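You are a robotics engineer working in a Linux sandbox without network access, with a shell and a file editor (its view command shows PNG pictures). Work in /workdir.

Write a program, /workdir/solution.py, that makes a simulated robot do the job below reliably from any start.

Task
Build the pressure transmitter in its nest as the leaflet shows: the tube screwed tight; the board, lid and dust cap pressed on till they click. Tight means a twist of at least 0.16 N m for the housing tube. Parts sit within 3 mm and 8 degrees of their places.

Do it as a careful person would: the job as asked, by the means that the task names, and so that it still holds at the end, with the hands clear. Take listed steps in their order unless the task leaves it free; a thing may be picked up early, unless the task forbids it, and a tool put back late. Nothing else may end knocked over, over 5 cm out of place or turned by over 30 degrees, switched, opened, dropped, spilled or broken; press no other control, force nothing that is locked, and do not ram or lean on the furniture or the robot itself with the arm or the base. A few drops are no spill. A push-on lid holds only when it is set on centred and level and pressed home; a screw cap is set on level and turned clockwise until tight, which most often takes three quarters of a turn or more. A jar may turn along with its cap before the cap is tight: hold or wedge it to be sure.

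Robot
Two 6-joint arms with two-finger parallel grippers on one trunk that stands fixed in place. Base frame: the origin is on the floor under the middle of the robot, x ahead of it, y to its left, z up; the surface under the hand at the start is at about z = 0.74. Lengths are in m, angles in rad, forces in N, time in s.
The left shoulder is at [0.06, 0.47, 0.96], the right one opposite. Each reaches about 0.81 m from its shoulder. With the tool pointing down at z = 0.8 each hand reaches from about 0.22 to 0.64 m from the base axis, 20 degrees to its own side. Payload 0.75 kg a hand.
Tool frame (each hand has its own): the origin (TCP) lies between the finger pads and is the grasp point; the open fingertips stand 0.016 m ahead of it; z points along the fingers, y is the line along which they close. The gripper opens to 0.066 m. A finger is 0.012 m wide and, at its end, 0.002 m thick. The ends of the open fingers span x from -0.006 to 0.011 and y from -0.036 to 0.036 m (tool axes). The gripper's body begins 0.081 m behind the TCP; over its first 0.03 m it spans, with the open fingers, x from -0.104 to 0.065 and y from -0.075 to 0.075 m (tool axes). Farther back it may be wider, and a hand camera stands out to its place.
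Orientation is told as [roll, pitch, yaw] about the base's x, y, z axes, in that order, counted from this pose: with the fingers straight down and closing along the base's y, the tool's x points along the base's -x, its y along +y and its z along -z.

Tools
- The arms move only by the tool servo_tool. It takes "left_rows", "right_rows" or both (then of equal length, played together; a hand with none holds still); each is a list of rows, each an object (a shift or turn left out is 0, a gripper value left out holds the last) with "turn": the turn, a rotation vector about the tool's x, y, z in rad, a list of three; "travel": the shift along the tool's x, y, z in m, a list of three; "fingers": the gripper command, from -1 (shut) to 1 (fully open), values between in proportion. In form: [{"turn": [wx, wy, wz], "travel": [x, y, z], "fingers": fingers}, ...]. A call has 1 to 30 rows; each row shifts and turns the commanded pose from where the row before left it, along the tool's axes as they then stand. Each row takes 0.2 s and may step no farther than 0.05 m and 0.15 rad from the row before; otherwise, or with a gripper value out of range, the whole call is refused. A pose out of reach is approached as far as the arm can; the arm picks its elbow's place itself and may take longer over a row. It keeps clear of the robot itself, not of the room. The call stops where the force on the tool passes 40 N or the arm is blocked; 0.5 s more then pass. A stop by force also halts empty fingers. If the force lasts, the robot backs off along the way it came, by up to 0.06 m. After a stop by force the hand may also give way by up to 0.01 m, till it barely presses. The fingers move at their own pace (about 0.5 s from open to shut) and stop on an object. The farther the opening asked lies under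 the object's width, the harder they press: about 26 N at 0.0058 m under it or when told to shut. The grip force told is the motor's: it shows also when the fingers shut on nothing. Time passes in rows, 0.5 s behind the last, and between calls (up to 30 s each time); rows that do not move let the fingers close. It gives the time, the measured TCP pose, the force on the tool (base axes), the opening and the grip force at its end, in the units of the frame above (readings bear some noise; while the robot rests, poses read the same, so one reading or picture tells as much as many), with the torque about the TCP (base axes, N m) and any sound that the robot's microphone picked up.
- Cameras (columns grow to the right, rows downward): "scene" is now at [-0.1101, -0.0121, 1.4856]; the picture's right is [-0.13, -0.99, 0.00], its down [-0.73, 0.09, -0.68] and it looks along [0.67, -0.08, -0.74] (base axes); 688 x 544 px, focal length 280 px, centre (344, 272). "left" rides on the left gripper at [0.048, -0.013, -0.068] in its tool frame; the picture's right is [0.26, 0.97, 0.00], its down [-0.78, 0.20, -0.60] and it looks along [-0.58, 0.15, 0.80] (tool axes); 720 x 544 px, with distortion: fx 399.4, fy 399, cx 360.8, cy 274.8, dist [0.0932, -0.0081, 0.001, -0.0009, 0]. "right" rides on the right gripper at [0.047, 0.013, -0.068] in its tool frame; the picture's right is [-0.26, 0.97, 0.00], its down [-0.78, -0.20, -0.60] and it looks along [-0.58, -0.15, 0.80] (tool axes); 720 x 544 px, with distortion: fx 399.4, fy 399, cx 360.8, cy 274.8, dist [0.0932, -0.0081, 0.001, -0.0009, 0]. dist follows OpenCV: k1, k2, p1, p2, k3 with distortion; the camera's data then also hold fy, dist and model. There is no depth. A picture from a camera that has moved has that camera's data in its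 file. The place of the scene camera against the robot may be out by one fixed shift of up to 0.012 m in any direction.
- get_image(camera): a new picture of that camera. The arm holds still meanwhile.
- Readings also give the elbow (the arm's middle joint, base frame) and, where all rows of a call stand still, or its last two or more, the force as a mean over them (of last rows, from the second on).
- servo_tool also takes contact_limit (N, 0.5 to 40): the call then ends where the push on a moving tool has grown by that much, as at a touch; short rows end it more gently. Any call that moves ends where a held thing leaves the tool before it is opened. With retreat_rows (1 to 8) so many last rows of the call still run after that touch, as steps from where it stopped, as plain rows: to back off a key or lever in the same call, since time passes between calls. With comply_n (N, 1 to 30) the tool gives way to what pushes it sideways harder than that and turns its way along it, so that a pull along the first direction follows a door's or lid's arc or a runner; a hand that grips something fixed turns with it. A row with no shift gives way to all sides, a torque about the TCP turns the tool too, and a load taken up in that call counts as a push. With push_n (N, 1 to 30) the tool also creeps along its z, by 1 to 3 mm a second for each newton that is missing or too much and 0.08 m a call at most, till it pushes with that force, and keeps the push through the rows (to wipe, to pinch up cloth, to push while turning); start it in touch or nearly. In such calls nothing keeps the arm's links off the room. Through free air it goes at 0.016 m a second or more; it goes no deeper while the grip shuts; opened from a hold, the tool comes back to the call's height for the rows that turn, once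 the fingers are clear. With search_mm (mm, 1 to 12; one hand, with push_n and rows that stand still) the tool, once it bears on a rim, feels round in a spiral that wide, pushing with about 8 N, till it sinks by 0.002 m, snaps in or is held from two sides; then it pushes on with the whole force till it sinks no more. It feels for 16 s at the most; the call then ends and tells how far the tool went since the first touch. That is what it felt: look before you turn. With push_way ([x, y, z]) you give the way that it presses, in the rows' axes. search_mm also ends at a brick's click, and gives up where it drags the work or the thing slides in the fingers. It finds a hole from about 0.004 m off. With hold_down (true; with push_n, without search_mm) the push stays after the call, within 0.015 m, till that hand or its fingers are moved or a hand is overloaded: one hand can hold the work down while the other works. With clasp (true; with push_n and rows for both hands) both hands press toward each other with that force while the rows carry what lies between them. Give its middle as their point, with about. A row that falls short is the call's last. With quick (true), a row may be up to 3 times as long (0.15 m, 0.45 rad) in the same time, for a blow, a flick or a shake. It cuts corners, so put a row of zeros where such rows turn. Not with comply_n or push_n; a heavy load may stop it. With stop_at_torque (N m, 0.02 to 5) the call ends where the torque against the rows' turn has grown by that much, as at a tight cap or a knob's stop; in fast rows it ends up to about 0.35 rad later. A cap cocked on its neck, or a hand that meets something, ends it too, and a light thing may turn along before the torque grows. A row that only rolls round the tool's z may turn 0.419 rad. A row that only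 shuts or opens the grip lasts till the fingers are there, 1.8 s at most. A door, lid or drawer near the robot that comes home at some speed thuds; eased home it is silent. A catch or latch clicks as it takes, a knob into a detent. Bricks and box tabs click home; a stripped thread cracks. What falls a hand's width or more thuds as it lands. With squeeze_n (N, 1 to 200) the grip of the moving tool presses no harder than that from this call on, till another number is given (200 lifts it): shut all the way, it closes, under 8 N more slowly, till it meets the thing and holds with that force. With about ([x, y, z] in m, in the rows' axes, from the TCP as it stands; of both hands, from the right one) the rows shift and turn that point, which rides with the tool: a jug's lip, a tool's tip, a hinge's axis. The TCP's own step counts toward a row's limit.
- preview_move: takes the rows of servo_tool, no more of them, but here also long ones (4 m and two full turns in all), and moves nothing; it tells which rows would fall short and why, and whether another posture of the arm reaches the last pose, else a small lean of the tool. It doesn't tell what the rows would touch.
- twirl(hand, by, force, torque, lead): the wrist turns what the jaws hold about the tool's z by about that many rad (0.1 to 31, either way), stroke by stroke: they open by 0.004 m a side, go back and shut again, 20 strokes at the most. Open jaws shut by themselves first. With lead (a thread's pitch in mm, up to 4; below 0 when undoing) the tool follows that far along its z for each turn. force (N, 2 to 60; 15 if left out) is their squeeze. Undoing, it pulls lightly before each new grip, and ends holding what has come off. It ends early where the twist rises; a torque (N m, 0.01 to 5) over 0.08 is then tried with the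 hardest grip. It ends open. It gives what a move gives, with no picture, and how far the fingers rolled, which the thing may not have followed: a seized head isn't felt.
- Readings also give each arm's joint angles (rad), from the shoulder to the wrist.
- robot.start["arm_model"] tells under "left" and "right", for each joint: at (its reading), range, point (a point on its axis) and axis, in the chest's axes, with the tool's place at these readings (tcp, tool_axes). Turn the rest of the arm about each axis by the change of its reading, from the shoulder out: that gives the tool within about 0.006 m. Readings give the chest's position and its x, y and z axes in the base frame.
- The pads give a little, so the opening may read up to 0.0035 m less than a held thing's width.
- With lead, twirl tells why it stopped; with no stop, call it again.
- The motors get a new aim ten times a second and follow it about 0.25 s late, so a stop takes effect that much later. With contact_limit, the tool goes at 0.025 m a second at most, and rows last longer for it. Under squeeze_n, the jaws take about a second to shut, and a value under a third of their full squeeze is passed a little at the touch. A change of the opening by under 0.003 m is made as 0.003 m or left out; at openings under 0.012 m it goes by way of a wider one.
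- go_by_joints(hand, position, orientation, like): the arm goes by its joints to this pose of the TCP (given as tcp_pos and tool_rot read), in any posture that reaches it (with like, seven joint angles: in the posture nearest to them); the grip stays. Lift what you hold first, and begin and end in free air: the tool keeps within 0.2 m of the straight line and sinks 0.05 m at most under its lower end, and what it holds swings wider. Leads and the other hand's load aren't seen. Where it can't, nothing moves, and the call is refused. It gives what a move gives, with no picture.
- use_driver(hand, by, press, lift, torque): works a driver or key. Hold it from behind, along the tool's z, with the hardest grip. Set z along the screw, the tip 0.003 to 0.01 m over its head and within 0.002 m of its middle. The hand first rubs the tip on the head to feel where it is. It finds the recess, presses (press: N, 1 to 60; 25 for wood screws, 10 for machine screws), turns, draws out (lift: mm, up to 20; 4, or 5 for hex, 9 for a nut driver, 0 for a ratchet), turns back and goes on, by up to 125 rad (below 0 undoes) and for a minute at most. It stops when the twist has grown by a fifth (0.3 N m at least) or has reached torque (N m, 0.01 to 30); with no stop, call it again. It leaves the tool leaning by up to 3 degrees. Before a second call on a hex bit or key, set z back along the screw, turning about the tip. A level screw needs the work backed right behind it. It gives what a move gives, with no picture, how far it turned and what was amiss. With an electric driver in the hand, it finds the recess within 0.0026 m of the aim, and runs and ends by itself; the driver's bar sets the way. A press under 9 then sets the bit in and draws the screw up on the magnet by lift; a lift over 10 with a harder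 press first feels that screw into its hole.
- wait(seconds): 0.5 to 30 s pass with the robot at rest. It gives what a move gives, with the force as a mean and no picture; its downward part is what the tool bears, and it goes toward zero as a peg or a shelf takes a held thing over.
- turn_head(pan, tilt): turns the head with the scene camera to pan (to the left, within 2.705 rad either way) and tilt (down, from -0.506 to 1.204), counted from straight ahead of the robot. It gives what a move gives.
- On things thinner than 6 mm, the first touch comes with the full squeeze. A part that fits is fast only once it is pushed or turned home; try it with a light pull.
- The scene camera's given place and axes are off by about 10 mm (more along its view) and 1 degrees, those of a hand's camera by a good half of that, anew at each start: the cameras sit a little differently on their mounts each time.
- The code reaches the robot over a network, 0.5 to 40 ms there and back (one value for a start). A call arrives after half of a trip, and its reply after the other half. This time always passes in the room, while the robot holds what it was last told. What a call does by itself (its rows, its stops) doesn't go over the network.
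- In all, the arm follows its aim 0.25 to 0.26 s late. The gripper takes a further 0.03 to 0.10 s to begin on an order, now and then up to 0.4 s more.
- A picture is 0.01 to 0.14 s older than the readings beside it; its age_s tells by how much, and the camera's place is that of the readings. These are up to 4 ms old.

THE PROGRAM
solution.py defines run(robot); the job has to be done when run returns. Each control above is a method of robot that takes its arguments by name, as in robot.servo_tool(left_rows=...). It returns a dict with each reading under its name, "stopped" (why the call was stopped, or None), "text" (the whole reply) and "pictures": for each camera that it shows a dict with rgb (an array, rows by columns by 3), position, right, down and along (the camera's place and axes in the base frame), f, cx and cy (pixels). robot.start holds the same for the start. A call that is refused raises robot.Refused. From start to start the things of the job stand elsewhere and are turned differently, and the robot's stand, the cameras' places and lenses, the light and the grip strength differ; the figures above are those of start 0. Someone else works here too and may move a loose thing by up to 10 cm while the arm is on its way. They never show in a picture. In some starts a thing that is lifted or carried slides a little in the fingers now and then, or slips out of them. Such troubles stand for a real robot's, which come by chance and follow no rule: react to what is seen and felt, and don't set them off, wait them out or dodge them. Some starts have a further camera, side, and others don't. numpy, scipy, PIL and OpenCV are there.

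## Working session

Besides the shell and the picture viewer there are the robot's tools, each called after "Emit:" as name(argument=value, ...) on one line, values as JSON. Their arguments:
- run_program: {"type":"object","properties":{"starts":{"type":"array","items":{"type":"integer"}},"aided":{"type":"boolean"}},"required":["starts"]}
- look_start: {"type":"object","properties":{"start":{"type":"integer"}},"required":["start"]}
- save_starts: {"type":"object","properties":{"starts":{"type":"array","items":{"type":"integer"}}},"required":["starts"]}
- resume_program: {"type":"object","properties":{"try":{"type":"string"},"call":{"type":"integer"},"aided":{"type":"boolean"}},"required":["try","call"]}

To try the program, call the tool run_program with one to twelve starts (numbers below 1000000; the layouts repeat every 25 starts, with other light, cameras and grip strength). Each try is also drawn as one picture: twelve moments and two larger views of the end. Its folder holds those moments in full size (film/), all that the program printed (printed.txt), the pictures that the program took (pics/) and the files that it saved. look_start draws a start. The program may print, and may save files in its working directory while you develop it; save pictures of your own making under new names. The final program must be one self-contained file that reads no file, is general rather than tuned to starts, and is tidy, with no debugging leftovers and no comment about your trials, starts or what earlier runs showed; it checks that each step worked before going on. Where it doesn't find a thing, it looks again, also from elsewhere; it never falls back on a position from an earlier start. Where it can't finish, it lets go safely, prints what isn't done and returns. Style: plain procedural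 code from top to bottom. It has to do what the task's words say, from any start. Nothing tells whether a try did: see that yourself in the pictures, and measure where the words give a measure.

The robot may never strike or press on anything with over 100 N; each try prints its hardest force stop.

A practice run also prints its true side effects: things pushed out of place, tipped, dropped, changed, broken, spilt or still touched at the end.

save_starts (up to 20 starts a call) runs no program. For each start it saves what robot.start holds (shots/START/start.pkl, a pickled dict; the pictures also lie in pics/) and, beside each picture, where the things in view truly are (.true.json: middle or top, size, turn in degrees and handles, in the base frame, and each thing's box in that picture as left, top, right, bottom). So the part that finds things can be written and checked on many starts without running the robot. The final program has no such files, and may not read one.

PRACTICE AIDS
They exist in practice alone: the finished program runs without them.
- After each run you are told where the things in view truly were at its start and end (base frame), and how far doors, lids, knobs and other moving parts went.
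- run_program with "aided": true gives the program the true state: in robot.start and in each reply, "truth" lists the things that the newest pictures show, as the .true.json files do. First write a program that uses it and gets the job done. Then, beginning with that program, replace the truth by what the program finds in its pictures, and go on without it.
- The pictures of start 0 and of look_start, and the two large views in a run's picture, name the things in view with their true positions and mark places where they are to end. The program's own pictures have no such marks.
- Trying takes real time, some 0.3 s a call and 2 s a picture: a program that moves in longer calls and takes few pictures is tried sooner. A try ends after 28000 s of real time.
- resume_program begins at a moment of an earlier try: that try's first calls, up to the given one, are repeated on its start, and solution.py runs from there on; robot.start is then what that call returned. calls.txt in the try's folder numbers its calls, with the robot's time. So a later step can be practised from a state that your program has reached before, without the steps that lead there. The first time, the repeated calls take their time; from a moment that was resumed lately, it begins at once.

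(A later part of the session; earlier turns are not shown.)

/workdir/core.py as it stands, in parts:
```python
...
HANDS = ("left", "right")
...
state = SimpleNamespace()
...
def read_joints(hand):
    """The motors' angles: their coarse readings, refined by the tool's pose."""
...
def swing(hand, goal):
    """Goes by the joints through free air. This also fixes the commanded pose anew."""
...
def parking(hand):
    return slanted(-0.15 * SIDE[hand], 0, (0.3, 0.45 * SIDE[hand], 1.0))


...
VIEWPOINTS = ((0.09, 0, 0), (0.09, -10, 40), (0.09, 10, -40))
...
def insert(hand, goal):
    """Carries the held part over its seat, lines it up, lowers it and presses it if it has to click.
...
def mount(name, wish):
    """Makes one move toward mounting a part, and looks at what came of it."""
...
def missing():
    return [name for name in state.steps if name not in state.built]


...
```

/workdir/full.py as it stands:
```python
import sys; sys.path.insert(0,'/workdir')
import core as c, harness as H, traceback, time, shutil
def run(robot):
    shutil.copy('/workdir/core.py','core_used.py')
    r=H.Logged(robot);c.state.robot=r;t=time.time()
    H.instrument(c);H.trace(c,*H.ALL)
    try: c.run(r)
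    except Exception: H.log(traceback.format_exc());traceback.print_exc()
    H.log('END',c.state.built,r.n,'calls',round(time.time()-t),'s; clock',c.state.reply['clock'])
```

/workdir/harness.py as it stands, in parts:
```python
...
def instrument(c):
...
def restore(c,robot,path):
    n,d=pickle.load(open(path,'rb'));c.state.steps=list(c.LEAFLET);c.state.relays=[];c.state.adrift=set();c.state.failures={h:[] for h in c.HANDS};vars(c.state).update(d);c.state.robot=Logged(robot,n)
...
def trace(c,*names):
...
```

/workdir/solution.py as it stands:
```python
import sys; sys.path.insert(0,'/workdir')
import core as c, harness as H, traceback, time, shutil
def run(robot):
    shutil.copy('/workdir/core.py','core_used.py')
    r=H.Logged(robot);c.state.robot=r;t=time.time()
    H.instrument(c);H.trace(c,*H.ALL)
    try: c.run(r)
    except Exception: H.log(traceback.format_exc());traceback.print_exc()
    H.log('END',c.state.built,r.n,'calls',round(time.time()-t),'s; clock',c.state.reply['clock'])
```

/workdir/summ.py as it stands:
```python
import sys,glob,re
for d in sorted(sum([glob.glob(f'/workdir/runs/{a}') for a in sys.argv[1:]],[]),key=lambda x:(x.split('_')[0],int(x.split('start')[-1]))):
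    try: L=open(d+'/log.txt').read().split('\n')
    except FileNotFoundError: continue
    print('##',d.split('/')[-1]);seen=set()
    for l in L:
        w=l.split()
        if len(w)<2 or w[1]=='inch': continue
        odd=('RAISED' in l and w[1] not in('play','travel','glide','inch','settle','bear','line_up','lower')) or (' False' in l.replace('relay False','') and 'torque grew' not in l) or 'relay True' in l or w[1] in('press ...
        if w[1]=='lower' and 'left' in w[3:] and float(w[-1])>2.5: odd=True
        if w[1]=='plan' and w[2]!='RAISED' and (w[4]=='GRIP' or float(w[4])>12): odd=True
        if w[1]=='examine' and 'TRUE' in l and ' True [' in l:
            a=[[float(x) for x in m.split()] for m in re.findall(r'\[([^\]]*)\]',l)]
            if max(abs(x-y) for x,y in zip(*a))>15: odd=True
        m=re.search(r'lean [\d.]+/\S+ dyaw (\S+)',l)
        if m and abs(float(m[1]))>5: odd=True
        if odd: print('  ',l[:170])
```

Emit:
run_program(starts=[189,197,198,199,200,201,202,203,204,205,206,207])

```text
start 189: the program ran to its end; ended at 1157 s after 752 calls; force stops 0; side effects: none; picture: runs/092_start189/film.png
truly, at the start (base frame, m): pressure port middle [0.397, 0.067, 0.766], turned -92.0 degrees; sealing gasket middle [0.372, 0.184, 0.772], turned -99.0 degrees; measuring cell middle [0.452, -0.026, 0.747], turned -76.0 degrees; board carrier middle [0.611, -0.026, 0.752], turned 113.0 degrees; circuit board middle [0.367, 0.149, 0.781], turned -99.0 degrees; housing tube middle [0.621, 0.072, 0.761], turned -22.0 degrees; connector lid middle [0.374, -0.143, 0.754], turned -95.0 degrees; dust cap middle [0.506, 0.178, 0.748], turned -68.0 degrees; parts holder middle [0.374, 0.194, 0.757], turned -99.0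 degrees
truly, at the end (base frame, m): pressure port middle [0.5, 0.05, 0.777], turned -91.0 degrees; housing tube middle [0.5, 0.05, 0.825], turned -128.0 degrees; connector lid middle [0.5, 0.05, 0.873], turned -80.0 degrees; dust cap middle [0.5, 0.05, 0.883], turned -86.0 degrees; parts holder middle [0.375, 0.192, 0.757], turned -99.0 degrees
The transmitter is built.

start 197: the program ran to its end; ended at 1203 s after 797 calls; force stops 0; side effects: none; picture: runs/092_start197/film.png
truly, at the start (base frame, m): pressure port middle [0.577, 0.298, 0.766], turned 153.0 degrees; sealing gasket middle [0.553, 0.161, 0.772], turned -68.0 degrees; measuring cell middle [0.39, -0.04, 0.747], turned -137.0 degrees; board carrier middle [0.29, 0.142, 0.752], turned 20.0 degrees; circuit board middle [0.566, 0.129, 0.781], turned -68.0 degrees; housing tube middle [0.633, -0.33, 0.761], turned 26.0 degrees; connector lid middle [0.452, -0.22, 0.754], turned -133.0 degrees; dust cap middle [0.59, 0.059, 0.748], turned 54.0 degrees; parts holder middle [0.55, 0.171, 0.757], turned -68.0 degrees
truly, at the end (base frame, m): pressure port middle [0.5, 0.0, 0.777], turned -151.0 degrees; housing tube middle [0.5, 0.0, 0.825], turned -171.0 degrees; connector lid middle [0.5, 0.0, 0.873], turned -102.0 degrees; dust cap middle [0.5, 0.0, 0.883], turned 54.0 degrees
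The transmitter is built.

start 198: the program ran to its end; ended at 994 s after 636 calls; force stops 0; side effects: none; picture: runs/092_start198/film.png
truly, at the start (base frame, m): pressure port middle [0.427, 0.084, 0.766], turned -110.0 degrees; sealing gasket middle [0.428, 0.221, 0.772], turned -76.0 degrees; measuring cell middle [0.481, -0.117, 0.747], turned -12.0 degrees; board carrier middle [0.553, 0.344, 0.752], turned -37.0 degrees; circuit board middle [0.436, 0.187, 0.781], turned -76.0 degrees; housing tube middle [0.356, -0.08, 0.761], turned 151.0 degrees; connector lid middle [0.384, 0.011, 0.754], turned -158.0 degrees; dust cap middle [0.355, -0.178, 0.748], turned -141.0 degrees; parts holder middle [0.426, 0.23, 0.757], turned -76.0 degrees
truly, at the end (base frame, m): pressure port middle [0.45, 0.0, 0.777], turned -152.0 degrees; housing tube middle [0.45, 0.0, 0.825], turned -173.0 degrees; connector lid middle [0.45, 0.0, 0.873], turned -158.0 degrees; dust cap middle [0.45, 0.0, 0.883], turned -120.0 degrees; parts holder middle [0.426, 0.23, 0.757], turned -75.0 degrees
The transmitter is built.

start 199: the program ran to its end; ended at 1060 s after 662 calls; force stops 0; side effects: none; picture: runs/092_start199/film.png
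truly, at the start (base frame, m): pressure port middle [0.338, 0.02, 0.766], turned 70.0 degrees; sealing gasket middle [0.413, 0.233, 0.772], turned -116.0 degrees; measuring cell middle [0.425, 0.026, 0.747], turned 106.0 degrees; board carrier middle [0.547, 0.095, 0.752], turned 176.0 degrees; circuit board middle [0.397, 0.201, 0.781], turned -116.0 degrees; housing tube middle [0.59, -0.232, 0.761], turned 90.0 degrees; connector lid middle [0.27, -0.152, 0.754], turned -37.0 degrees; dust cap middle [0.362, -0.077, 0.748], turned 152.0 degrees; parts holder middle [0.417, 0.242, 0.757], turned -116.0 degrees
truly, at the end (base frame, m): pressure port middle [0.45, 0.1, 0.777], turned 89.0 degrees; housing tube middle [0.45, 0.1, 0.825], turned -104.0 degrees; connector lid middle [0.45, 0.1, 0.873], turned 9.0 degrees; dust cap middle [0.45, 0.1, 0.883], turned -179.0 degrees; parts holder middle [0.417, 0.241, 0.757], turned -116.0 degrees
The transmitter is built.

start 200: the program ran to its end; ended at 1167 s after 752 calls; force stops 0; side effects: none; picture: runs/092_start200/film.png
truly, at the start (base frame, m): pressure port middle [0.354, 0.103, 0.766], turned 108.0 degrees; sealing gasket middle [0.497, 0.217, 0.772], turned -84.0 degrees; measuring cell middle [0.35, 0.226, 0.747], turned -161.0 degrees; board carrier middle [0.388, -0.038, 0.752], turned 143.0 degrees; circuit board middle [0.501, 0.183, 0.781], turned -84.0 degrees; housing tube middle [0.398, -0.266, 0.761], turned 33.0 degrees; connector lid middle [0.479, -0.174, 0.754], turned -147.0 degrees; dust cap middle [0.555, -0.16, 0.748], turned -34.0 degrees; parts holder middle [0.496, 0.227, 0.757], turned -84.0 degrees; brass bush middle [0.725, 0.479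, 0.755], turned -180.0 degrees; brass bush middle [0.726, 0.521, 0.755], turned -180.0 degrees; brass bush middle [0.725, 0.56, 0.755], turned -180.0 degrees
truly, at the end (base frame, m): pressure port middle [0.45, 0.0, 0.777], turned -32.0 degrees; housing tube middle [0.45, 0.0, 0.825], turned -72.0 degrees; connector lid middle [0.45, 0.0, 0.873], turned -131.0 degrees; dust cap middle [0.45, 0.0, 0.883], turned -33.0 degrees; parts holder middle [0.497, 0.227, 0.757], turned -83.0 degrees
The transmitter is built.

start 201: the program ran to its end; ended at 1011 s after 660 calls; force stops 0; side effects: none; picture: runs/092_start201/film.png
truly, at the start (base frame, m): pressure port middle [0.543, 0.083, 0.766], turned -62.0 degrees; sealing gasket middle [0.438, 0.134, 0.772], turned -91.0 degrees; measuring cell middle [0.451, 0.256, 0.747], turned -76.0 degrees; board carrier middle [0.513, -0.044, 0.752], turned 55.0 degrees; circuit board middle [0.438, 0.099, 0.781], turned -91.0 degrees; housing tube middle [0.414, -0.259, 0.761], turned -66.0 degrees; connector lid middle [0.445, -0.16, 0.754], turned 113.0 degrees; dust cap middle [0.515, -0.115, 0.748], turned 138.0 degrees; parts holder middle [0.438, 0.144, 0.757], turned -91.0 degrees
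truly, at the end (base frame, m): pressure port middle [0.45, 0.0, 0.777], turned -151.0 degrees; housing tube middle [0.45, 0.0, 0.825], turned -70.0 degrees; connector lid middle [0.45, 0.0, 0.873], turned 114.0 degrees; dust cap middle [0.45, 0.0, 0.883], turned 142.0 degrees; parts holder middle [0.439, 0.144, 0.757], turned -90.0 degrees
The transmitter is built.

start 202: the program ran to its end; ended at 1136 s after 719 calls; force stops 0; side effects: none; picture: runs/092_start202/film.png
truly, at the start (base frame, m): pressure port middle [0.399, 0.102, 0.766], turned 15.0 degrees; sealing gasket middle [0.501, 0.256, 0.772], turned -81.0 degrees; measuring cell middle [0.607, 0.18, 0.747], turned -77.0 degrees; board carrier middle [0.558, 0.077, 0.752], turned 55.0 degrees; circuit board middle [0.507, 0.221, 0.781], turned -81.0 degrees; housing tube middle [0.565, -0.004, 0.761], turned -27.0 degrees; connector lid middle [0.518, -0.179, 0.754], turned 6.0 degrees; dust cap middle [0.447, -0.019, 0.748], turned -178.0 degrees; parts holder middle [0.5, 0.266, 0.757], turned -81.0 degrees
truly, at the end (base frame, m): pressure port middle [0.5, 0.1, 0.777], turned 29.0 degrees; housing tube middle [0.5, 0.1, 0.825], turned 76.0 degrees; connector lid middle [0.5, 0.1, 0.873], turned 94.0 degrees; dust cap middle [0.5, 0.1, 0.883], turned -179.0 degrees; parts holder middle [0.5, 0.266, 0.757], turned -80.0 degrees
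The transmitter is built.

start 203: the program ran to its end; ended at 1145 s after 699 calls; force stops 0; side effects: none; picture: runs/092_start203/film.png
truly, at the start (base frame, m): pressure port middle [0.434, 0.228, 0.766], turned 107.0 degrees; sealing gasket middle [0.327, 0.066, 0.772], turned -106.0 degrees; measuring cell middle [0.476, -0.009, 0.747], turned 17.0 degrees; board carrier middle [0.577, 0.052, 0.752], turned -95.0 degrees; circuit board middle [0.318, 0.032, 0.781], turned -106.0 degrees; housing tube middle [0.547, -0.249, 0.761], turned 16.0 degrees; connector lid middle [0.384, -0.267, 0.754], turned -139.0 degrees; dust cap middle [0.447, -0.287, 0.748], turned -92.0 degrees; parts holder middle [0.33, 0.076, 0.757], turned -106.0 degrees; transmitter leaflet middle [0.753, -0.076, 0.873], turned -90.0 degrees
truly, at the end (base frame, m): pressure port middle [0.45, -0.1, 0.777], turned 88.0 degrees; housing tube middle [0.45, -0.1, 0.825], turned 162.0 degrees; connector lid middle [0.45, -0.1, 0.873], turned -124.0 degrees; dust cap middle [0.45, -0.1, 0.883], turned -77.0 degrees; parts holder middle [0.33, 0.075, 0.757], turned -106.0 degrees
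The transmitter is built.

start 204: the program ran to its end; ended at 1141 s after 769 calls; force stops 0; side effects: none; picture: runs/092_start204/film.png
truly, at the start (base frame, m): pressure port middle [0.465, 0.31, 0.766], turned 5.0 degrees; sealing gasket middle [0.556, 0.259, 0.772], turned -84.0 degrees; measuring cell middle [0.65, 0.239, 0.747], turned 136.0 degrees; board carrier middle [0.558, 0.391, 0.752], turned -36.0 degrees; circuit board middle [0.559, 0.224, 0.781], turned -84.0 degrees; housing tube middle [0.474, 0.115, 0.761], turned -97.0 degrees; connector lid middle [0.375, -0.188, 0.754], turned 160.0 degrees; dust cap middle [0.607, -0.261, 0.748], turned -76.0 degrees; parts holder middle [0.555, 0.269, 0.757], turned -84.0 degrees
truly, at the end (base frame, m): pressure port middle [0.55, 0.05, 0.777], turned 149.0 degrees; housing tube middle [0.55, 0.05, 0.825], turned -35.0 degrees; connector lid middle [0.55, 0.05, 0.873], turned -76.0 degrees; dust cap middle [0.55, 0.05, 0.883], turned 1.0 degrees; parts holder middle [0.557, 0.269, 0.757], turned -83.0 degrees
The transmitter is built.

start 205: the program ran to its end; ended at 1174 s after 783 calls; force stops 0; side effects: none; picture: runs/092_start205/film.png
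truly, at the start (base frame, m): pressure port middle [0.561, 0.115, 0.766], turned 52.0 degrees; sealing gasket middle [0.362, 0.168, 0.772], turned -100.0 degrees; measuring cell middle [0.506, 0.235, 0.747], turned -155.0 degrees; board carrier middle [0.522, 0.305, 0.752], turned 88.0 degrees; circuit board middle [0.356, 0.133, 0.781], turned -100.0 degrees; housing tube middle [0.43, -0.073, 0.761], turned -108.0 degrees; connector lid middle [0.542, -0.104, 0.754], turned -63.0 degrees; dust cap middle [0.523, -0.25, 0.748], turned -11.0 degrees; parts holder middle [0.364, 0.178, 0.757], turned -100.0 degrees
truly, at the end (base frame, m): pressure port middle [0.45, 0.05, 0.777], turned -91.0 degrees; housing tube middle [0.45, 0.05, 0.825], turned -20.0 degrees; connector lid middle [0.45, 0.05, 0.873], turned -50.0 degrees; dust cap middle [0.45, 0.05, 0.883], turned 15.0 degrees; parts holder middle [0.364, 0.178, 0.757], turned -99.0 degrees
The transmitter is built.

start 206: the program ran to its end; ended at 1135 s after 736 calls; force stops 0; side effects: none; picture: runs/092_start206/film.png
truly, at the start (base frame, m): pressure port middle [0.464, 0.131, 0.766], turned -159.0 degrees; sealing gasket middle [0.492, 0.24, 0.772], turned -73.0 degrees; measuring cell middle [0.589, 0.249, 0.747], turned 109.0 degrees; board carrier middle [0.558, 0.123, 0.752], turned -140.0 degrees; circuit board middle [0.502, 0.207, 0.781], turned -73.0 degrees; housing tube middle [0.436, -0.182, 0.761], turned -147.0 degrees; connector lid middle [0.55, -0.008, 0.754], turned -133.0 degrees; dust cap middle [0.299, 0.032, 0.748], turned -71.0 degrees; parts holder middle [0.489, 0.25, 0.757], turned -73.0 degrees
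truly, at the end (base frame, m): pressure port middle [0.45, 0.05, 0.777], turned 150.0 degrees; housing tube middle [0.45, 0.05, 0.825], turned -165.0 degrees; connector lid middle [0.45, 0.05, 0.873], turned -128.0 degrees; dust cap middle [0.45, 0.05, 0.883], turned -59.0 degrees; parts holder middle [0.49, 0.25, 0.757], turned -72.0 degrees
The transmitter is built.

start 207: the program ran to its end; ended at 1294 s after 848 calls; force stops 0; side effects: none; picture: runs/092_start207/film.png
truly, at the start (base frame, m): pressure port middle [0.615, 0.15, 0.766], turned -97.0 degrees; sealing gasket middle [0.428, 0.161, 0.772], turned -119.0 degrees; measuring cell middle [0.417, 0.324, 0.747], turned -4.0 degrees; board carrier middle [0.52, 0.343, 0.752], turned -170.0 degrees; circuit board middle [0.411, 0.13, 0.781], turned -119.0 degrees; housing tube middle [0.601, -0.031, 0.761], turned 73.0 degrees; connector lid middle [0.515, -0.127, 0.754], turned -12.0 degrees; dust cap middle [0.31, -0.178, 0.748], turned 73.0 degrees; parts holder middle [0.433, 0.169, 0.757], turned -119.0 degrees; transmitter leaflet middle [0.765, 0.068, 0.873], turned -88.0 degrees; brass bush middle [0.775, 0.478, 0.755], turned 180.0 degrees
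truly, at the end (base frame, m): pressure port middle [0.5, 0.0, 0.777], turned -91.0 degrees; housing tube middle [0.5, 0.0, 0.825], turned -175.0 degrees; connector lid middle [0.5, 0.0, 0.873], turned 2.0 degrees; dust cap middle [0.5, 0.0, 0.883], turned 119.0 degrees; parts holder middle [0.433, 0.169, 0.757], turned -119.0 degrees
The transmitter is built.
```

```bash
cd /workdir && cp core.py solution.py && python3 summ.py '092*' && grep -n "carrier" runs/092_start189/log.txt | head -20 | cut -c1-200
```

```text
## 092_start189
   65 plan   tube cost 21.10 left relay True q [-0.65  1.15  0.8   0.39  0.52 -0.56] [-1.2   0.8   1.56  1.18  0.46 -1.68] w40 skew 0.00
   290 plan   carrier cost 16.37 right relay False q [ 0.67  1.13  0.94 -0.05  0.24  0.06] [ 1.    1.    0.96 -0.87  0.68  1.26] w32 skew 0.00
   END ['port', 'gasket', 'cell', 'carrier', 'board', 'tube', 'lid', 'cap'] 752 calls 1511 s; clock 1157.5
## 092_start197
   345 plan   tube cost 11.20 right relay True q [ 0.22  0.96  1.05  0.09  0.84 -0.29] [ 0.82  0.47  2.06 -0.27  0.33  0.54] w40 skew 0.00
   391 fasten  False tube
   788 press_with_tips   
   END ['port', 'gasket', 'cell', 'carrier', 'board', 'tube', 'lid', 'cap'] 797 calls 1540 s; clock 1202.9
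## 092_start198
   END ['port', 'gasket', 'cell', 'carrier', 'board', 'tube', 'lid', 'cap'] 636 calls 1364 s; clock 994.4
## 092_start199
   270 travel left False 
   338 plan   tube cost 11.59 right relay True q [ 0.37  1.06  0.83  0.2   1.19 -1.29] [ 0.7   0.5   1.97 -0.07  0.48  0.23] w40 skew 0.00
   391 fasten  False tube
   653 press_with_tips   
   END ['port', 'gasket', 'cell', 'carrier', 'board', 'tube', 'lid', 'cap'] 662 calls 1419 s; clock 1060.3
## 092_start200
   65 plan   port cost 13.27 left relay True q [-0.75  0.69  1.61  0.11  0.52 -0.26] [-1.01  0.94  1.08  0.01  1.32  0.03] w47 skew 0.00
   101 fasten  False port
   104 plan   port cost 6.70 left relay True q [-1.    0.66  1.68 -0.03  0.48  0.07] [-1.02  0.92  1.29  0.64  1.38  0.8 ] w47 skew 0.00
   146 fasten  False port
   743 press_with_tips   
   END ['port', 'gasket', 'cell', 'carrier', 'board', 'tube', 'lid', 'cap'] 752 calls 1551 s; clock 1167.3
## 092_start201
   651 press_with_tips   
   END ['port', 'gasket', 'cell', 'carrier', 'board', 'tube', 'lid', 'cap'] 660 calls 1348 s; clock 1011.3
## 092_start202
   65 plan   tube cost 23.94 left relay True q [-0.8   1.16  0.81  0.45  0.52  2.49] [-0.96  0.75  1.68  0.71  1.17  0.69] w40 skew 0.00
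   501 lower left  34 calls left 5.6
   644 lower right  8 calls left 3.0
   END ['port', 'gasket', 'cell', 'carrier', 'board', 'tube', 'lid', 'cap'] 719 calls 1529 s; clock 1136.4
## 092_start203
   51 examine   port False [441.   234.   763.85] lean 143 
   56 find   port True [434.49 232.93 762.94] lean 1 
   71 plan   port cost 1.37 left relay True q [-0.55  0.5   1.87 -0.08  0.57  0.26] [-1.11  0.96  0.96  0.02  1.01 -0.07] w41 skew 0.00
   110 fasten  False port
   224 resight   cell False [478.57  -5.51 747.11] lean 0 
   224 pick right RAISED Lost() w61.7
   228 examine   cell False 
   233 find   cell True [404.24  34.56 745.97] lean 0 
   233 fasten  False cell
   399 plan   tube cost 11.99 right relay True q [ 0.44  0.76  1.46 -0.09  0.61  0.23] [ 0.83  0.44  2.12  0.23  0.29 -0.43] w40 skew 0.00
   427 fasten  False tube
   END ['port', 'gasket', 'cell', 'carrier', 'board', 'tube', 'lid', 'cap'] 699 calls 1491 s; clock 1144.5
## 092_start204
   355 plan   tube cost 12.59 left relay False q [-0.74  1.07  0.9   0.37  1.56  0.71] [-0.46  1.03  0.99 -1.22  0.97  1.78] w40 skew 0.00
   659 lower right  7 calls left 2.9
   760 press_with_tips   
   END ['port', 'gasket', 'cell', 'carrier', 'board', 'tube', 'lid', 'cap'] 769 calls 1489 s; clock 1140.7
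## 092_start205
   126 travel left False 
   375 plan   tube cost 11.54 right relay True q [ 0.89  0.72  1.51 -0.03  1.   -0.24] [1.01 0.83 1.28 0.09 1.08 0.97] w40 skew 0.00
   420 fasten  False tube
   583 is_tight left False 
   774 press_with_tips   
   END ['port', 'gasket', 'cell', 'carrier', 'board', 'tube', 'lid', 'cap'] 783 calls 1518 s; clock 1173.7
## 092_start206
   341 lower left  9 calls left 13.4
   378 plan   tube cost 11.44 right relay True q [0.65 0.76 1.43 0.01 1.04 0.07] [0.93 0.75 1.45 0.11 0.96 1.38] w40 skew 0.00
   416 fasten  False tube
   630 insert right RAISED Lost() w0.0
   727 press_with_tips   
   END ['port', 'gasket', 'cell', 'carrier', 'board', 'tube', 'lid', 'cap'] 736 calls 1510 s; clock 1135.3
## 092_start207
   65 plan   port cost 12.93 left relay True q [-0.6   0.95  1.08  0.38  0.67  2.42] [-0.68  0.75  1.48 -0.08  1.42 -0.13] w41 skew 0.00
   68 resight   port False [622.26 148.6  764.91] lean 0 
   68 pick left RAISED Lost() w66.0
   72 examine   port False 
   77 find   port True [580.62 215.25 764.67] lean 0 
   77 fasten  False port
   371 lower right  11 calls left 14.2
   416 plan   tube cost 27.57 right relay True q [0.6  1.12 0.89 0.56 0.48 1.97] [ 0.89  0.89  1.38 -0.59  1.42 -1.05] w40 skew 0.00
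   456 fasten  False tube
   END ['port', 'gasket', 'cell', 'carrier', 'board', 'tube', 'lid', 'cap'] 848 calls 1688 s; clock 1294.4
5:58 examine   carrier True [624.38 -25.37 751.95] lean 0 
197:290 plan   carrier cost 16.37 right relay False q [ 0.67  1.13  0.94 -0.05  0.24  0.06] [ 1.    1.    0.96 -0.87  0.68  1.26] w32 skew 0.00
198:293 resight   carrier True [624.58 -26.8  752.83] lean 1 
199:295 resight   carrier True [624.48 -26.5  752.53] lean 1 
254:355 inspect  True carrier rel [ 0.7  0.5 -0.1  8.7 -1.1 -7.6] sup 0.91 
255:355 fasten  True carrier
256:355 note_built   carrier
257:== checkpoint carrier after call 355
561:END ['port', 'gasket', 'cell', 'carrier', 'board', 'tube', 'lid', 'cap'] 752 calls 1511 s; clock 1157.5
```

View /workdir/runs/092_start189/film.png

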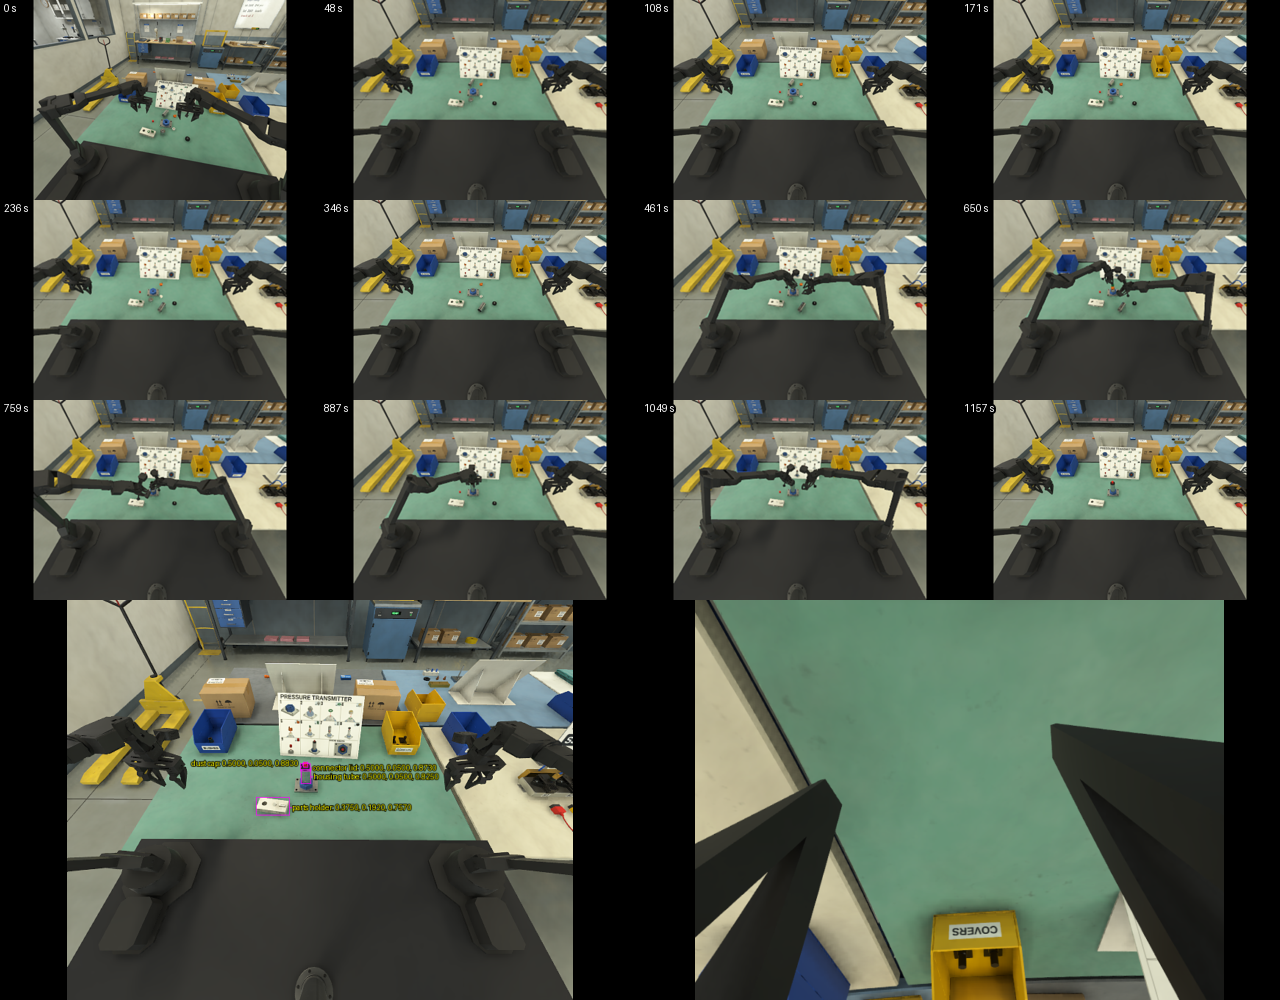

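```bash
cd /workdir && tail -6 runs/091_start189/calls.txt | cut -c1-160 && cat > exp5.py <<'E'
import sys; sys.path.insert(0,'/workdir')
import core as c, harness as H, numpy as np, pickle, traceback
from core import *
def run(robot):
    H.restore(c,robot,'/workdir/runs/092_start189/ck_cell.pkl');H.instrument(c);H.trace(c,*H.ALL)
    try:
        state.reply=state.robot.wait(seconds=0.5)
        for h in HANDS: state.aim[h]=read_joints(h);swing(h,parking(h))
        for wish in VIEWPOINTS*3:
            if missing()[0]=='carrier': c.mount(missing()[0],wish)
    except Exception: H.log(traceback.format_exc())
    H.log('END',state.built)
E
cp exp5.py solution.py
```

```text
308 515.1 s get_image
309 520.3 s servo_tool
310 520.3 s get_image
311 526.8 s servo_tool
312 527.6 s go_by_joints
313 527.6 s get_image
```

Emit:
resume_program(try="091_start189", call=348)

```text
refused: call: 1 to 313 in that try
```

Emit:
resume_program(try="091_start189", call=313)

```text
start 189: the program ran to its end; ended at 703 s after 119 calls; force stops 0; side effects: none; picture: runs/093_start189/film.png
truly, at the start (base frame, m): pressure port middle [0.397, 0.067, 0.766], turned -92.0 degrees; sealing gasket middle [0.372, 0.184, 0.772], turned -99.0 degrees; measuring cell middle [0.452, -0.026, 0.747], turned -76.0 degrees; board carrier middle [0.611, -0.026, 0.752], turned 113.0 degrees; circuit board middle [0.367, 0.149, 0.781], turned -99.0 degrees; housing tube middle [0.621, 0.072, 0.761], turned -22.0 degrees; connector lid middle [0.374, -0.143, 0.754], turned -95.0 degrees; dust cap middle [0.506, 0.178, 0.748], turned -68.0 degrees; parts holder middle [0.374, 0.194, 0.757], turned -99.0 degrees
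truly, at the end (base frame, m): pressure port middle [0.5, 0.05, 0.777], turned -90.0 degrees; sealing gasket middle [0.5, 0.049, 0.797], turned -75.0 degrees; measuring cell middle [0.501, 0.049, 0.806], turned -46.0 degrees; board carrier middle [0.501, 0.049, 0.819], turned -88.0 degrees; circuit board middle [0.367, 0.149, 0.781], turned -99.0 degrees; housing tube middle [0.331, -0.03, 0.761], turned 55.0 degrees; connector lid middle [0.374, -0.143, 0.754], turned -95.0 degrees; dust cap middle [0.506, 0.178, 0.748], turned -68.0 degrees; parts holder middle [0.374, 0.194, 0.757], turned -99.0 degrees; transmitter leaflet middle [0.799, -0.014, 0.873], turned -93.0 degrees
```

```bash
cd /workdir && cp core.py solution.py && grep -v " inch " runs/093_start189/log.txt | cut -c1-190 | head -40
```

```text
291 examine   carrier False [624.38 -25.37 751.95] lean 0 
296 examine   carrier True [672.17  60.54 752.59] lean 0 
296 find   carrier True [672.17  60.54 752.59] lean 0 
296 plan   carrier cost 51.45 left relay True q [-0.65  1.19  0.85  0.87  0.27 -1.01] [-1.14  0.84  1.64  0.54  1.49 -2.74] w32 skew -0.35
299 resight   carrier True [672.47  60.41 754.05] lean 0 
301 resight   carrier True [672.22  60.39 754.11] lean 1 
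308 bear left True (0,) z[671.58  61.06 777.77] F[-5.7, 3.7, -0.3] twist 0.08 w65.5
310 bear left True (0,) z[671.71  60.3  779.32] F[-6.5, 4.4, 0.8] twist 0.05 w65.5
310 settle left True 8 calls [ 0.5  0.1 -0.7 -9.2 -1.1  4.3]
321 bear left True (0,) z[671.47  60.27 751.44] F[1.8, -1.6, -1.9] twist 0.09 w65.5
321 settle left True 10 calls [ 0.7  0.1  0.3 -4.5  0.8  3.3]
322 set_fingers left True -> 31.0 33.5N
323 pick left  
333 lower left  7 calls left 1.1
334 bear left True (0.5,) z[291.05 227.61 748.12] F[-1.3, 2.1, 2.0] twist -0.03 w31.0
336 set_down left  
339 examine   carrier True [290.35 228.55 751.99] lean 0 
339 fasten  False carrier
342 plan   carrier cost 3.09 left relay False q [-0.72  0.36  2.29 -0.41  0.38  1.16] [-0.75  0.97  0.8   0.    1.17 -0.  ] w32 skew 0.00
345 resight   carrier True [291.   228.59 752.17] lean 0 
347 resight   carrier True [290.82 228.92 751.98] lean 0 
351 bear left True (0,) z[291.5  228.43 775.99] F[-0.1, 0.2, 0.9] twist -0.07 w42.9
354 bear left True (0,) z[291.85 228.36 776.67] F[-2.3, 2.8, -0.1] twist -0.07 w42.9
356 bear left True (0,) z[290.96 229.23 776.7 ] F[-2.7, 2.1, -2.3] twist 0.06 w42.9
356 settle left True 8 calls [-0.1 -0.3 -0.2 -4.7 -3.2 -3. ]
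362 bear left True (0,) z[291.12 228.09 744.15] F[0.4, 0.2, -0.9] twist -0.07 w42.9
364 bear left True (0,) z[292.29 227.81 744.63] F[-3.4, 3.1, -1.6] twist 0.07 w42.9
366 bear left True (0,) z[291.56 228.1  744.52] F[-2.5, 2.3, -2.4] twist 0.03 w42.9
368 bear left True (0,) z[291.9  227.68 745.3 ] F[-3.6, 2.7, -2.1] twist 0.06 w42.9
372 bear left True (0,) z[290.46 228.41 744.41] F[-0.1, 0.5, -3.0] twist -0.07 w42.9
372 settle left True 15 calls [ 0.4  0.5 -0.3 -2.3 -4.   0.7]
373 set_fingers left True -> 31.5 32.8N
374 pick left  
376 watch left True 
378 gauge left True rel [ -3.2  -0.8  27.9  13.6 -12.2 -18.7] intool [ 3.52  0.25 17.65] axis [-236.   -3. -972.] sup 0.71
385 bear left True (0,) z[512.3   50.69 822.34] F[1.3, -2.2, -0.2] twist -0.02 w31.5
385 settle left True 7 calls [ 0.2  0.7 -0.8  3.8 -0.1 -1.1]
387 gauge left True rel [ -0.8   0.2  10.7   8.4  -0.3 -15.1] intool [ 3.39  0.21 17.77] axis [-245.   -0. -970.] sup 0.72
387 line_up left True 
396 lower left  9 calls left 0.5
```

```bash
cd /workdir && cp core.py fallback_093.py && cp full.py solution.py
```

```text
(no output)
```

Emit:
run_program(starts=[208,209,210,211,212,213,214,215,216,217,218,219])

```text
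start 208: the program ran to its end; ended at 1222 s after 779 calls; force stops 0; side effects: none; picture: runs/094_start208/film.png
truly, at the start (base frame, m): pressure port middle [0.251, 0.208, 0.764], turned 75.0 degrees; sealing gasket middle [0.379, 0.185, 0.772], turned -64.0 degrees; measuring cell middle [0.341, 0.02, 0.747], turned 51.0 degrees; board carrier middle [0.338, 0.33, 0.752], turned -67.0 degrees; circuit board middle [0.394, 0.153, 0.781], turned -64.0 degrees; housing tube middle [0.541, -0.104, 0.761], turned -55.0 degrees; connector lid middle [0.534, 0.01, 0.754], turned -133.0 degrees; dust cap middle [0.497, -0.197, 0.748], turned -172.0 degrees; parts holder middle [0.374, 0.194, 0.757], turned -64.0 degrees; transmitter leaflet middle [0.738, 0.064, 0.873], turned -81.0 degrees
truly, at the end (base frame, m): pressure port middle [0.45, 0.0, 0.777], turned -151.0 degrees; housing tube middle [0.45, 0.0, 0.825], turned 164.0 degrees; connector lid middle [0.45, 0.0, 0.873], turned -164.0 degrees; dust cap middle [0.45, 0.0, 0.883], turned -152.0 degrees; parts holder middle [0.374, 0.193, 0.757], turned -64.0 degrees
The transmitter is built.

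start 209: the program ran to its end; ended at 1090 s after 678 calls; force stops 0; side effects: none; picture: runs/094_start209/film.png
truly, at the start (base frame, m): pressure port middle [0.336, 0.283, 0.766], turned -59.0 degrees; sealing gasket middle [0.568, 0.359, 0.772], turned -61.0 degrees; measuring cell middle [0.602, 0.216, 0.747], turned 21.0 degrees; board carrier middle [0.459, 0.285, 0.752], turned 70.0 degrees; circuit board middle [0.584, 0.329, 0.781], turned -61.0 degrees; housing tube middle [0.492, 0.098, 0.761], turned 76.0 degrees; connector lid middle [0.487, -0.058, 0.754], turned 129.0 degrees; dust cap middle [0.449, -0.116, 0.748], turned 134.0 degrees; parts holder middle [0.563, 0.368, 0.757], turned -61.0 degrees
truly, at the end (base frame, m): pressure port middle [0.5, 0.2, 0.777], turned -32.0 degrees; housing tube middle [0.5, 0.2, 0.825], turned 58.0 degrees; connector lid middle [0.5, 0.2, 0.873], turned 144.0 degrees; dust cap middle [0.5, 0.2, 0.883], turned 178.0 degrees; parts holder middle [0.563, 0.368, 0.757], turned -61.0 degrees
The transmitter is built.

start 210: the program ran to its end; ended at 1037 s after 683 calls; force stops 0; side effects: none; picture: runs/094_start210/film.png
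truly, at the start (base frame, m): pressure port middle [0.56, 0.168, 0.766], turned -15.0 degrees; sealing gasket middle [0.471, 0.292, 0.772], turned -66.0 degrees; measuring cell middle [0.376, 0.083, 0.747], turned -26.0 degrees; board carrier middle [0.586, 0.069, 0.752], turned 56.0 degrees; circuit board middle [0.486, 0.261, 0.781], turned -66.0 degrees; housing tube middle [0.587, -0.163, 0.761], turned -130.0 degrees; connector lid middle [0.36, 0.144, 0.754], turned -175.0 degrees; dust cap middle [0.355, -0.178, 0.748], turned -100.0 degrees; parts holder middle [0.467, 0.302, 0.757], turned -66.0 degrees
truly, at the end (base frame, m): pressure port middle [0.5, 0.1, 0.777], turned -32.0 degrees; housing tube middle [0.5, 0.1, 0.825], turned -131.0 degrees; connector lid middle [0.5, 0.1, 0.873], turned -174.0 degrees; dust cap middle [0.5, 0.1, 0.883], turned -106.0 degrees; parts holder middle [0.468, 0.301, 0.757], turned -65.0 degrees
The transmitter is built.

start 211: the program ran to its end; ended at 1091 s after 690 calls; force stops 0; side effects: none; picture: runs/094_start211/film.png
truly, at the start (base frame, m): pressure port middle [0.565, 0.261, 0.766], turned 16.0 degrees; sealing gasket middle [0.351, 0.114, 0.772], turned -72.0 degrees; measuring cell middle [0.442, 0.204, 0.747], turned 30.0 degrees; board carrier middle [0.529, 0.104, 0.752], turned 68.0 degrees; circuit board middle [0.362, 0.081, 0.781], turned -72.0 degrees; housing tube middle [0.368, -0.139, 0.761], turned 114.0 degrees; connector lid middle [0.39, -0.034, 0.754], turned -28.0 degrees; dust cap middle [0.578, -0.101, 0.748], turned 148.0 degrees; parts holder middle [0.348, 0.124, 0.757], turned -72.0 degrees; brass bush middle [0.725, 0.528, 0.755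], turned 180.0 degrees; brass bush middle [0.726, 0.57, 0.755], turned 180.0 degrees; transmitter leaflet middle [0.733, 0.124, 0.873], turned -86.0 degrees; brass bush middle [0.725, 0.61, 0.755], turned 180.0 degrees
truly, at the end (base frame, m): pressure port middle [0.45, 0.05, 0.777], turned 28.0 degrees; housing tube middle [0.45, 0.05, 0.825], turned 50.0 degrees; connector lid middle [0.45, 0.05, 0.873], turned -57.0 degrees; dust cap middle [0.45, 0.05, 0.883], turned 152.0 degrees; parts holder middle [0.348, 0.123, 0.757], turned -72.0 degrees
The transmitter is built.

start 212: the program ran to its end; ended at 1092 s after 721 calls; force stops 0; side effects: none; picture: runs/094_start212/film.png
truly, at the start (base frame, m): pressure port middle [0.417, 0.297, 0.766], turned -45.0 degrees; sealing gasket middle [0.317, 0.133, 0.772], turned -64.0 degrees; measuring cell middle [0.483, 0.113, 0.747], turned 26.0 degrees; board carrier middle [0.421, -0.19, 0.752], turned -162.0 degrees; circuit board middle [0.332, 0.101, 0.781], turned -64.0 degrees; housing tube middle [0.666, -0.276, 0.761], turned 104.0 degrees; connector lid middle [0.58, -0.286, 0.754], turned -162.0 degrees; dust cap middle [0.42, -0.354, 0.748], turned 93.0 degrees; parts holder middle [0.312, 0.142, 0.757], turned -64.0 degrees; transmitter leaflet middle [0.707, 0.034, 0.873], turned -106.0 degrees
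truly, at the end (base frame, m): pressure port middle [0.45, -0.05, 0.777], turned 148.0 degrees; housing tube middle [0.45, -0.05, 0.825], turned 157.0 degrees; connector lid middle [0.45, -0.05, 0.873], turned -133.0 degrees; dust cap middle [0.45, -0.05, 0.883], turned 152.0 degrees; parts holder middle [0.313, 0.142, 0.757], turned -63.0 degrees
The transmitter is built.

start 213: the program ran to its end; ended at 1115 s after 720 calls; force stops 0; side effects: none; picture: runs/094_start213/film.png
truly, at the start (base frame, m): pressure port middle [0.463, -0.098, 0.766], turned 123.0 degrees; sealing gasket middle [0.512, 0.23, 0.772], turned -113.0 degrees; measuring cell middle [0.543, 0.109, 0.747], turned -2.0 degrees; board carrier middle [0.422, 0.131, 0.752], turned 180.0 degrees; circuit board middle [0.498, 0.198, 0.781], turned -113.0 degrees; housing tube middle [0.372, -0.063, 0.761], turned 108.0 degrees; connector lid middle [0.588, -0.16, 0.754], turned 118.0 degrees; dust cap middle [0.592, -0.021, 0.748], turned -72.0 degrees; parts holder middle [0.516, 0.24, 0.757], turned -113.0 degrees
truly, at the end (base frame, m): pressure port middle [0.45, 0.0, 0.777], turned 148.0 degrees; housing tube middle [0.45, 0.0, 0.825], turned -178.0 degrees; connector lid middle [0.45, 0.0, 0.873], turned 131.0 degrees; dust cap middle [0.45, 0.0, 0.883], turned -88.0 degrees; parts holder middle [0.516, 0.24, 0.757], turned -113.0 degrees
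The transmitter is built.

start 214: the program ran to its end; ended at 1190 s after 744 calls; force stops 0; side effects: none; picture: runs/094_start214/film.png
truly, at the start (base frame, m): pressure port middle [0.397, 0.067, 0.766], turned -92.0 degrees; sealing gasket middle [0.372, 0.184, 0.772], turned -99.0 degrees; measuring cell middle [0.452, -0.026, 0.747], turned -76.0 degrees; board carrier middle [0.611, -0.027, 0.752], turned 113.0 degrees; circuit board middle [0.367, 0.149, 0.781], turned -99.0 degrees; housing tube middle [0.621, 0.072, 0.761], turned -22.0 degrees; connector lid middle [0.374, -0.143, 0.754], turned -95.0 degrees; dust cap middle [0.506, 0.178, 0.748], turned -68.0 degrees; parts holder middle [0.374, 0.194, 0.757], turned -99.0 degrees
truly, at the end (base frame, m): pressure port middle [0.5, 0.05, 0.777], turned -91.0 degrees; housing tube middle [0.5, 0.05, 0.825], turned -141.0 degrees; connector lid middle [0.5, 0.05, 0.873], turned -79.0 degrees; dust cap middle [0.5, 0.05, 0.883], turned -86.0 degrees; parts holder middle [0.374, 0.193, 0.757], turned -99.0 degrees
The transmitter is built.

start 215: the program ran to its end; ended at 1024 s after 691 calls; force stops 0; side effects: none; picture: runs/094_start215/film.png
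truly, at the start (base frame, m): pressure port middle [0.489, 0.321, 0.766], turned 135.0 degrees; sealing gasket middle [0.366, 0.199, 0.772], turned -88.0 degrees; measuring cell middle [0.518, 0.108, 0.747], turned -119.0 degrees; board carrier middle [0.515, -0.118, 0.752], turned 88.0 degrees; circuit board middle [0.367, 0.164, 0.781], turned -88.0 degrees; housing tube middle [0.411, -0.291, 0.761], turned 136.0 degrees; connector lid middle [0.494, 0.183, 0.754], turned 149.0 degrees; dust cap middle [0.431, -0.18, 0.748], turned -2.0 degrees; parts holder middle [0.366, 0.209, 0.757], turned -88.0 degrees; transmitter leaflet middle [0.747, -0.053, 0.873], turned -84.0 degrees
truly, at the end (base frame, m): pressure port middle [0.45, 0.0, 0.777], turned 89.0 degrees; housing tube middle [0.45, 0.0, 0.825], turned -71.0 degrees; connector lid middle [0.45, 0.0, 0.873], turned 134.0 degrees; dust cap middle [0.45, 0.0, 0.883], turned -2.0 degrees; parts holder middle [0.367, 0.208, 0.757], turned -87.0 degrees
The transmitter is built.

start 216: the program ran to its end; ended at 1018 s after 659 calls; force stops 0; side effects: none; picture: runs/094_start216/film.png
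truly, at the start (base frame, m): pressure port middle [0.571, -0.173, 0.766], turned -157.0 degrees; sealing gasket middle [0.354, 0.075, 0.772], turned -83.0 degrees; measuring cell middle [0.57, 0.122, 0.747], turned 149.0 degrees; board carrier middle [0.454, 0.102, 0.752], turned -54.0 degrees; circuit board middle [0.359, 0.04, 0.781], turned -83.0 degrees; housing tube middle [0.606, -0.301, 0.761], turned 165.0 degrees; connector lid middle [0.356, -0.185, 0.754], turned -57.0 degrees; dust cap middle [0.344, -0.066, 0.748], turned -40.0 degrees; parts holder middle [0.353, 0.085, 0.757], turned -83.0 degrees
truly, at the end (base frame, m): pressure port middle [0.45, -0.1, 0.777], turned -31.0 degrees; housing tube middle [0.45, -0.1, 0.825], turned 148.0 degrees; connector lid middle [0.45, -0.1, 0.873], turned -58.0 degrees; dust cap middle [0.45, -0.1, 0.883], turned -58.0 degrees; parts holder middle [0.353, 0.085, 0.757], turned -83.0 degrees
The transmitter is built.

start 217: the program ran to its end; ended at 1277 s after 823 calls; force stops 0; side effects: none; picture: runs/094_start217/film.png
truly, at the start (base frame, m): pressure port middle [0.361, 0.093, 0.766], turned 148.0 degrees; sealing gasket middle [0.436, 0.138, 0.772], turned -90.0 degrees; measuring cell middle [0.351, -0.153, 0.747], turned -167.0 degrees; board carrier middle [0.371, 0.018, 0.752], turned -91.0 degrees; circuit board middle [0.436, 0.103, 0.781], turned -90.0 degrees; housing tube middle [0.508, -0.144, 0.761], turned -146.0 degrees; connector lid middle [0.467, -0.243, 0.754], turned 19.0 degrees; dust cap middle [0.53, -0.042, 0.748], turned 138.0 degrees; parts holder middle [0.436, 0.148, 0.757], turned -90.0 degrees; transmitter leaflet middle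 [0.704, -0.1, 0.873], turned -91.0 degrees
truly, at the end (base frame, m): pressure port middle [0.45, -0.05, 0.777], turned 28.0 degrees; housing tube middle [0.45, -0.05, 0.825], turned -176.0 degrees; connector lid middle [0.45, -0.05, 0.873], turned 34.0 degrees; dust cap middle [0.45, -0.05, 0.883], turned 122.0 degrees; parts holder middle [0.437, 0.148, 0.757], turned -89.0 degrees
The transmitter is built.

start 218: the program ran to its end; ended at 1072 s after 687 calls; force stops 0; side effects: none; picture: runs/094_start218/film.png
truly, at the start (base frame, m): pressure port middle [0.358, 0.097, 0.766], turned -75.0 degrees; sealing gasket middle [0.575, 0.107, 0.772], turned -83.0 degrees; measuring cell middle [0.489, -0.234, 0.747], turned 164.0 degrees; board carrier middle [0.482, 0.163, 0.752], turned 139.0 degrees; circuit board middle [0.58, 0.072, 0.781], turned -83.0 degrees; housing tube middle [0.554, -0.027, 0.761], turned 24.0 degrees; connector lid middle [0.502, -0.167, 0.754], turned -40.0 degrees; parts holder middle [0.574, 0.117, 0.757], turned -83.0 degrees; transmitter leaflet middle [0.764, -0.069, 0.873], turned -95.0 degrees
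truly, at the end (base frame, m): pressure port middle [0.45, -0.05, 0.777], turned 89.0 degrees; housing tube middle [0.45, -0.05, 0.825], turned 144.0 degrees; connector lid middle [0.45, -0.05, 0.873], turned -24.0 degrees; dust cap middle [0.45, -0.05, 0.883], turned 119.0 degrees
The transmitter is built.

start 219: the program ran to its end; ended at 1318 s after 817 calls; force stops 0; side effects: none; picture: runs/094_start219/film.png
truly, at the start (base frame, m): pressure port middle [0.316, 0.06, 0.766], turned -44.0 degrees; sealing gasket middle [0.462, -0.007, 0.772], turned -68.0 degrees; measuring cell middle [0.605, 0.105, 0.747], turned 4.0 degrees; board carrier middle [0.566, 0.015, 0.752], turned 113.0 degrees; circuit board middle [0.475, -0.04, 0.781], turned -68.0 degrees; housing tube middle [0.531, -0.298, 0.76], turned 5.0 degrees; connector lid middle [0.362, -0.141, 0.754], turned 60.0 degrees; dust cap middle [0.45, -0.513, 0.748], turned -92.0 degrees; parts holder middle [0.458, 0.002, 0.757], turned -68.0 degrees
truly, at the end (base frame, m): pressure port middle [0.5, -0.2, 0.777], turned -32.0 degrees; housing tube middle [0.5, -0.2, 0.825], turned 121.0 degrees; connector lid middle [0.5, -0.2, 0.873], turned 46.0 degrees; dust cap middle [0.5, -0.2, 0.883], turned -73.0 degrees
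The transmitter is built.
```

```bash
cd /workdir && cp core.py solution.py && python3 summ.py '094*' | grep -v "relay True\|fasten  False\|press_with_tips" | cut -c1-150
```

```text
## 094_start208
   435 plan   tube cost 17.15 right relay False q [0.4  1.09 0.91 0.76 1.16 0.96] [ 1.12  0.84  1.3  -1.17  0.92  1.86] w40 skew 0.00
   END ['port', 'gasket', 'cell', 'carrier', 'board', 'tube', 'lid', 'cap'] 779 calls 1439 s; clock 1221.8
## 094_start209
   456 travel left False 
   END ['port', 'gasket', 'cell', 'carrier', 'board', 'tube', 'lid', 'cap'] 678 calls 1318 s; clock 1089.7
## 094_start210
   END ['port', 'gasket', 'cell', 'carrier', 'board', 'tube', 'lid', 'cap'] 683 calls 1205 s; clock 1037.0
## 094_start211
   363 gauge left RAISED Lost() w39.4
   363 insert left RAISED Lost() w39.4
   END ['port', 'gasket', 'cell', 'loaded carrier', 'tube', 'lid', 'cap'] 690 calls 1262 s; clock 1091.1
## 094_start212
   END ['port', 'gasket', 'cell', 'carrier', 'board', 'tube', 'lid', 'cap'] 721 calls 1316 s; clock 1091.9
## 094_start213
   END ['port', 'gasket', 'cell', 'carrier', 'board', 'tube', 'lid', 'cap'] 720 calls 1323 s; clock 1114.7
## 094_start214
   294 plan   carrier cost 15.43 right relay False q [ 0.67  1.17  0.79  0.02  0.45 -0.03] [ 0.99  1.04  0.83 -0.65  0.77  1.04] w32 skew 0.00
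   297 resight   carrier False [624.09 -24.8  751.99] lean 0 
   297 pick right RAISED Lost() w66.1
   301 examine   carrier False 
   306 find   carrier True [659.45 -98.74 752.16] lean 0 
   309 plan   carrier cost 14.81 right relay False q [ 0.53  1.11  0.92  0.24  0.4  -0.33] [ 0.99  1.04  0.83 -0.65  0.77  1.04] w32 skew 0.00
   END ['port', 'gasket', 'cell', 'carrier', 'board', 'tube', 'lid', 'cap'] 744 calls 1408 s; clock 1190.4
## 094_start215
   END ['port', 'gasket', 'cell', 'carrier', 'board', 'tube', 'lid', 'cap'] 691 calls 1280 s; clock 1024.3
## 094_start216
   111 lower right  21 calls left 4.5
   115 travel right False 
   115 travel right False 
   END ['port', 'gasket', 'cell', 'carrier', 'board', 'tube', 'lid', 'cap'] 659 calls 1217 s; clock 1018.2
## 094_start217
   71 resight   cap False [526.5  -44.58 747.75] lean 0 
   71 pick right RAISED Lost() w53.9
   END ['port', 'gasket', 'cell', 'carrier', 'board', 'tube', 'lid', 'cap'] 823 calls 1507 s; clock 1277.0
## 094_start218
   END ['port', 'gasket', 'cell', 'carrier', 'board', 'tube', 'lid', 'cap'] 687 calls 1324 s; clock 1072.3
## 094_start219
   END ['port', 'gasket', 'cell', 'carrier', 'board', 'tube', 'lid', 'cap'] 817 calls 1488 s; clock 1317.5
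```

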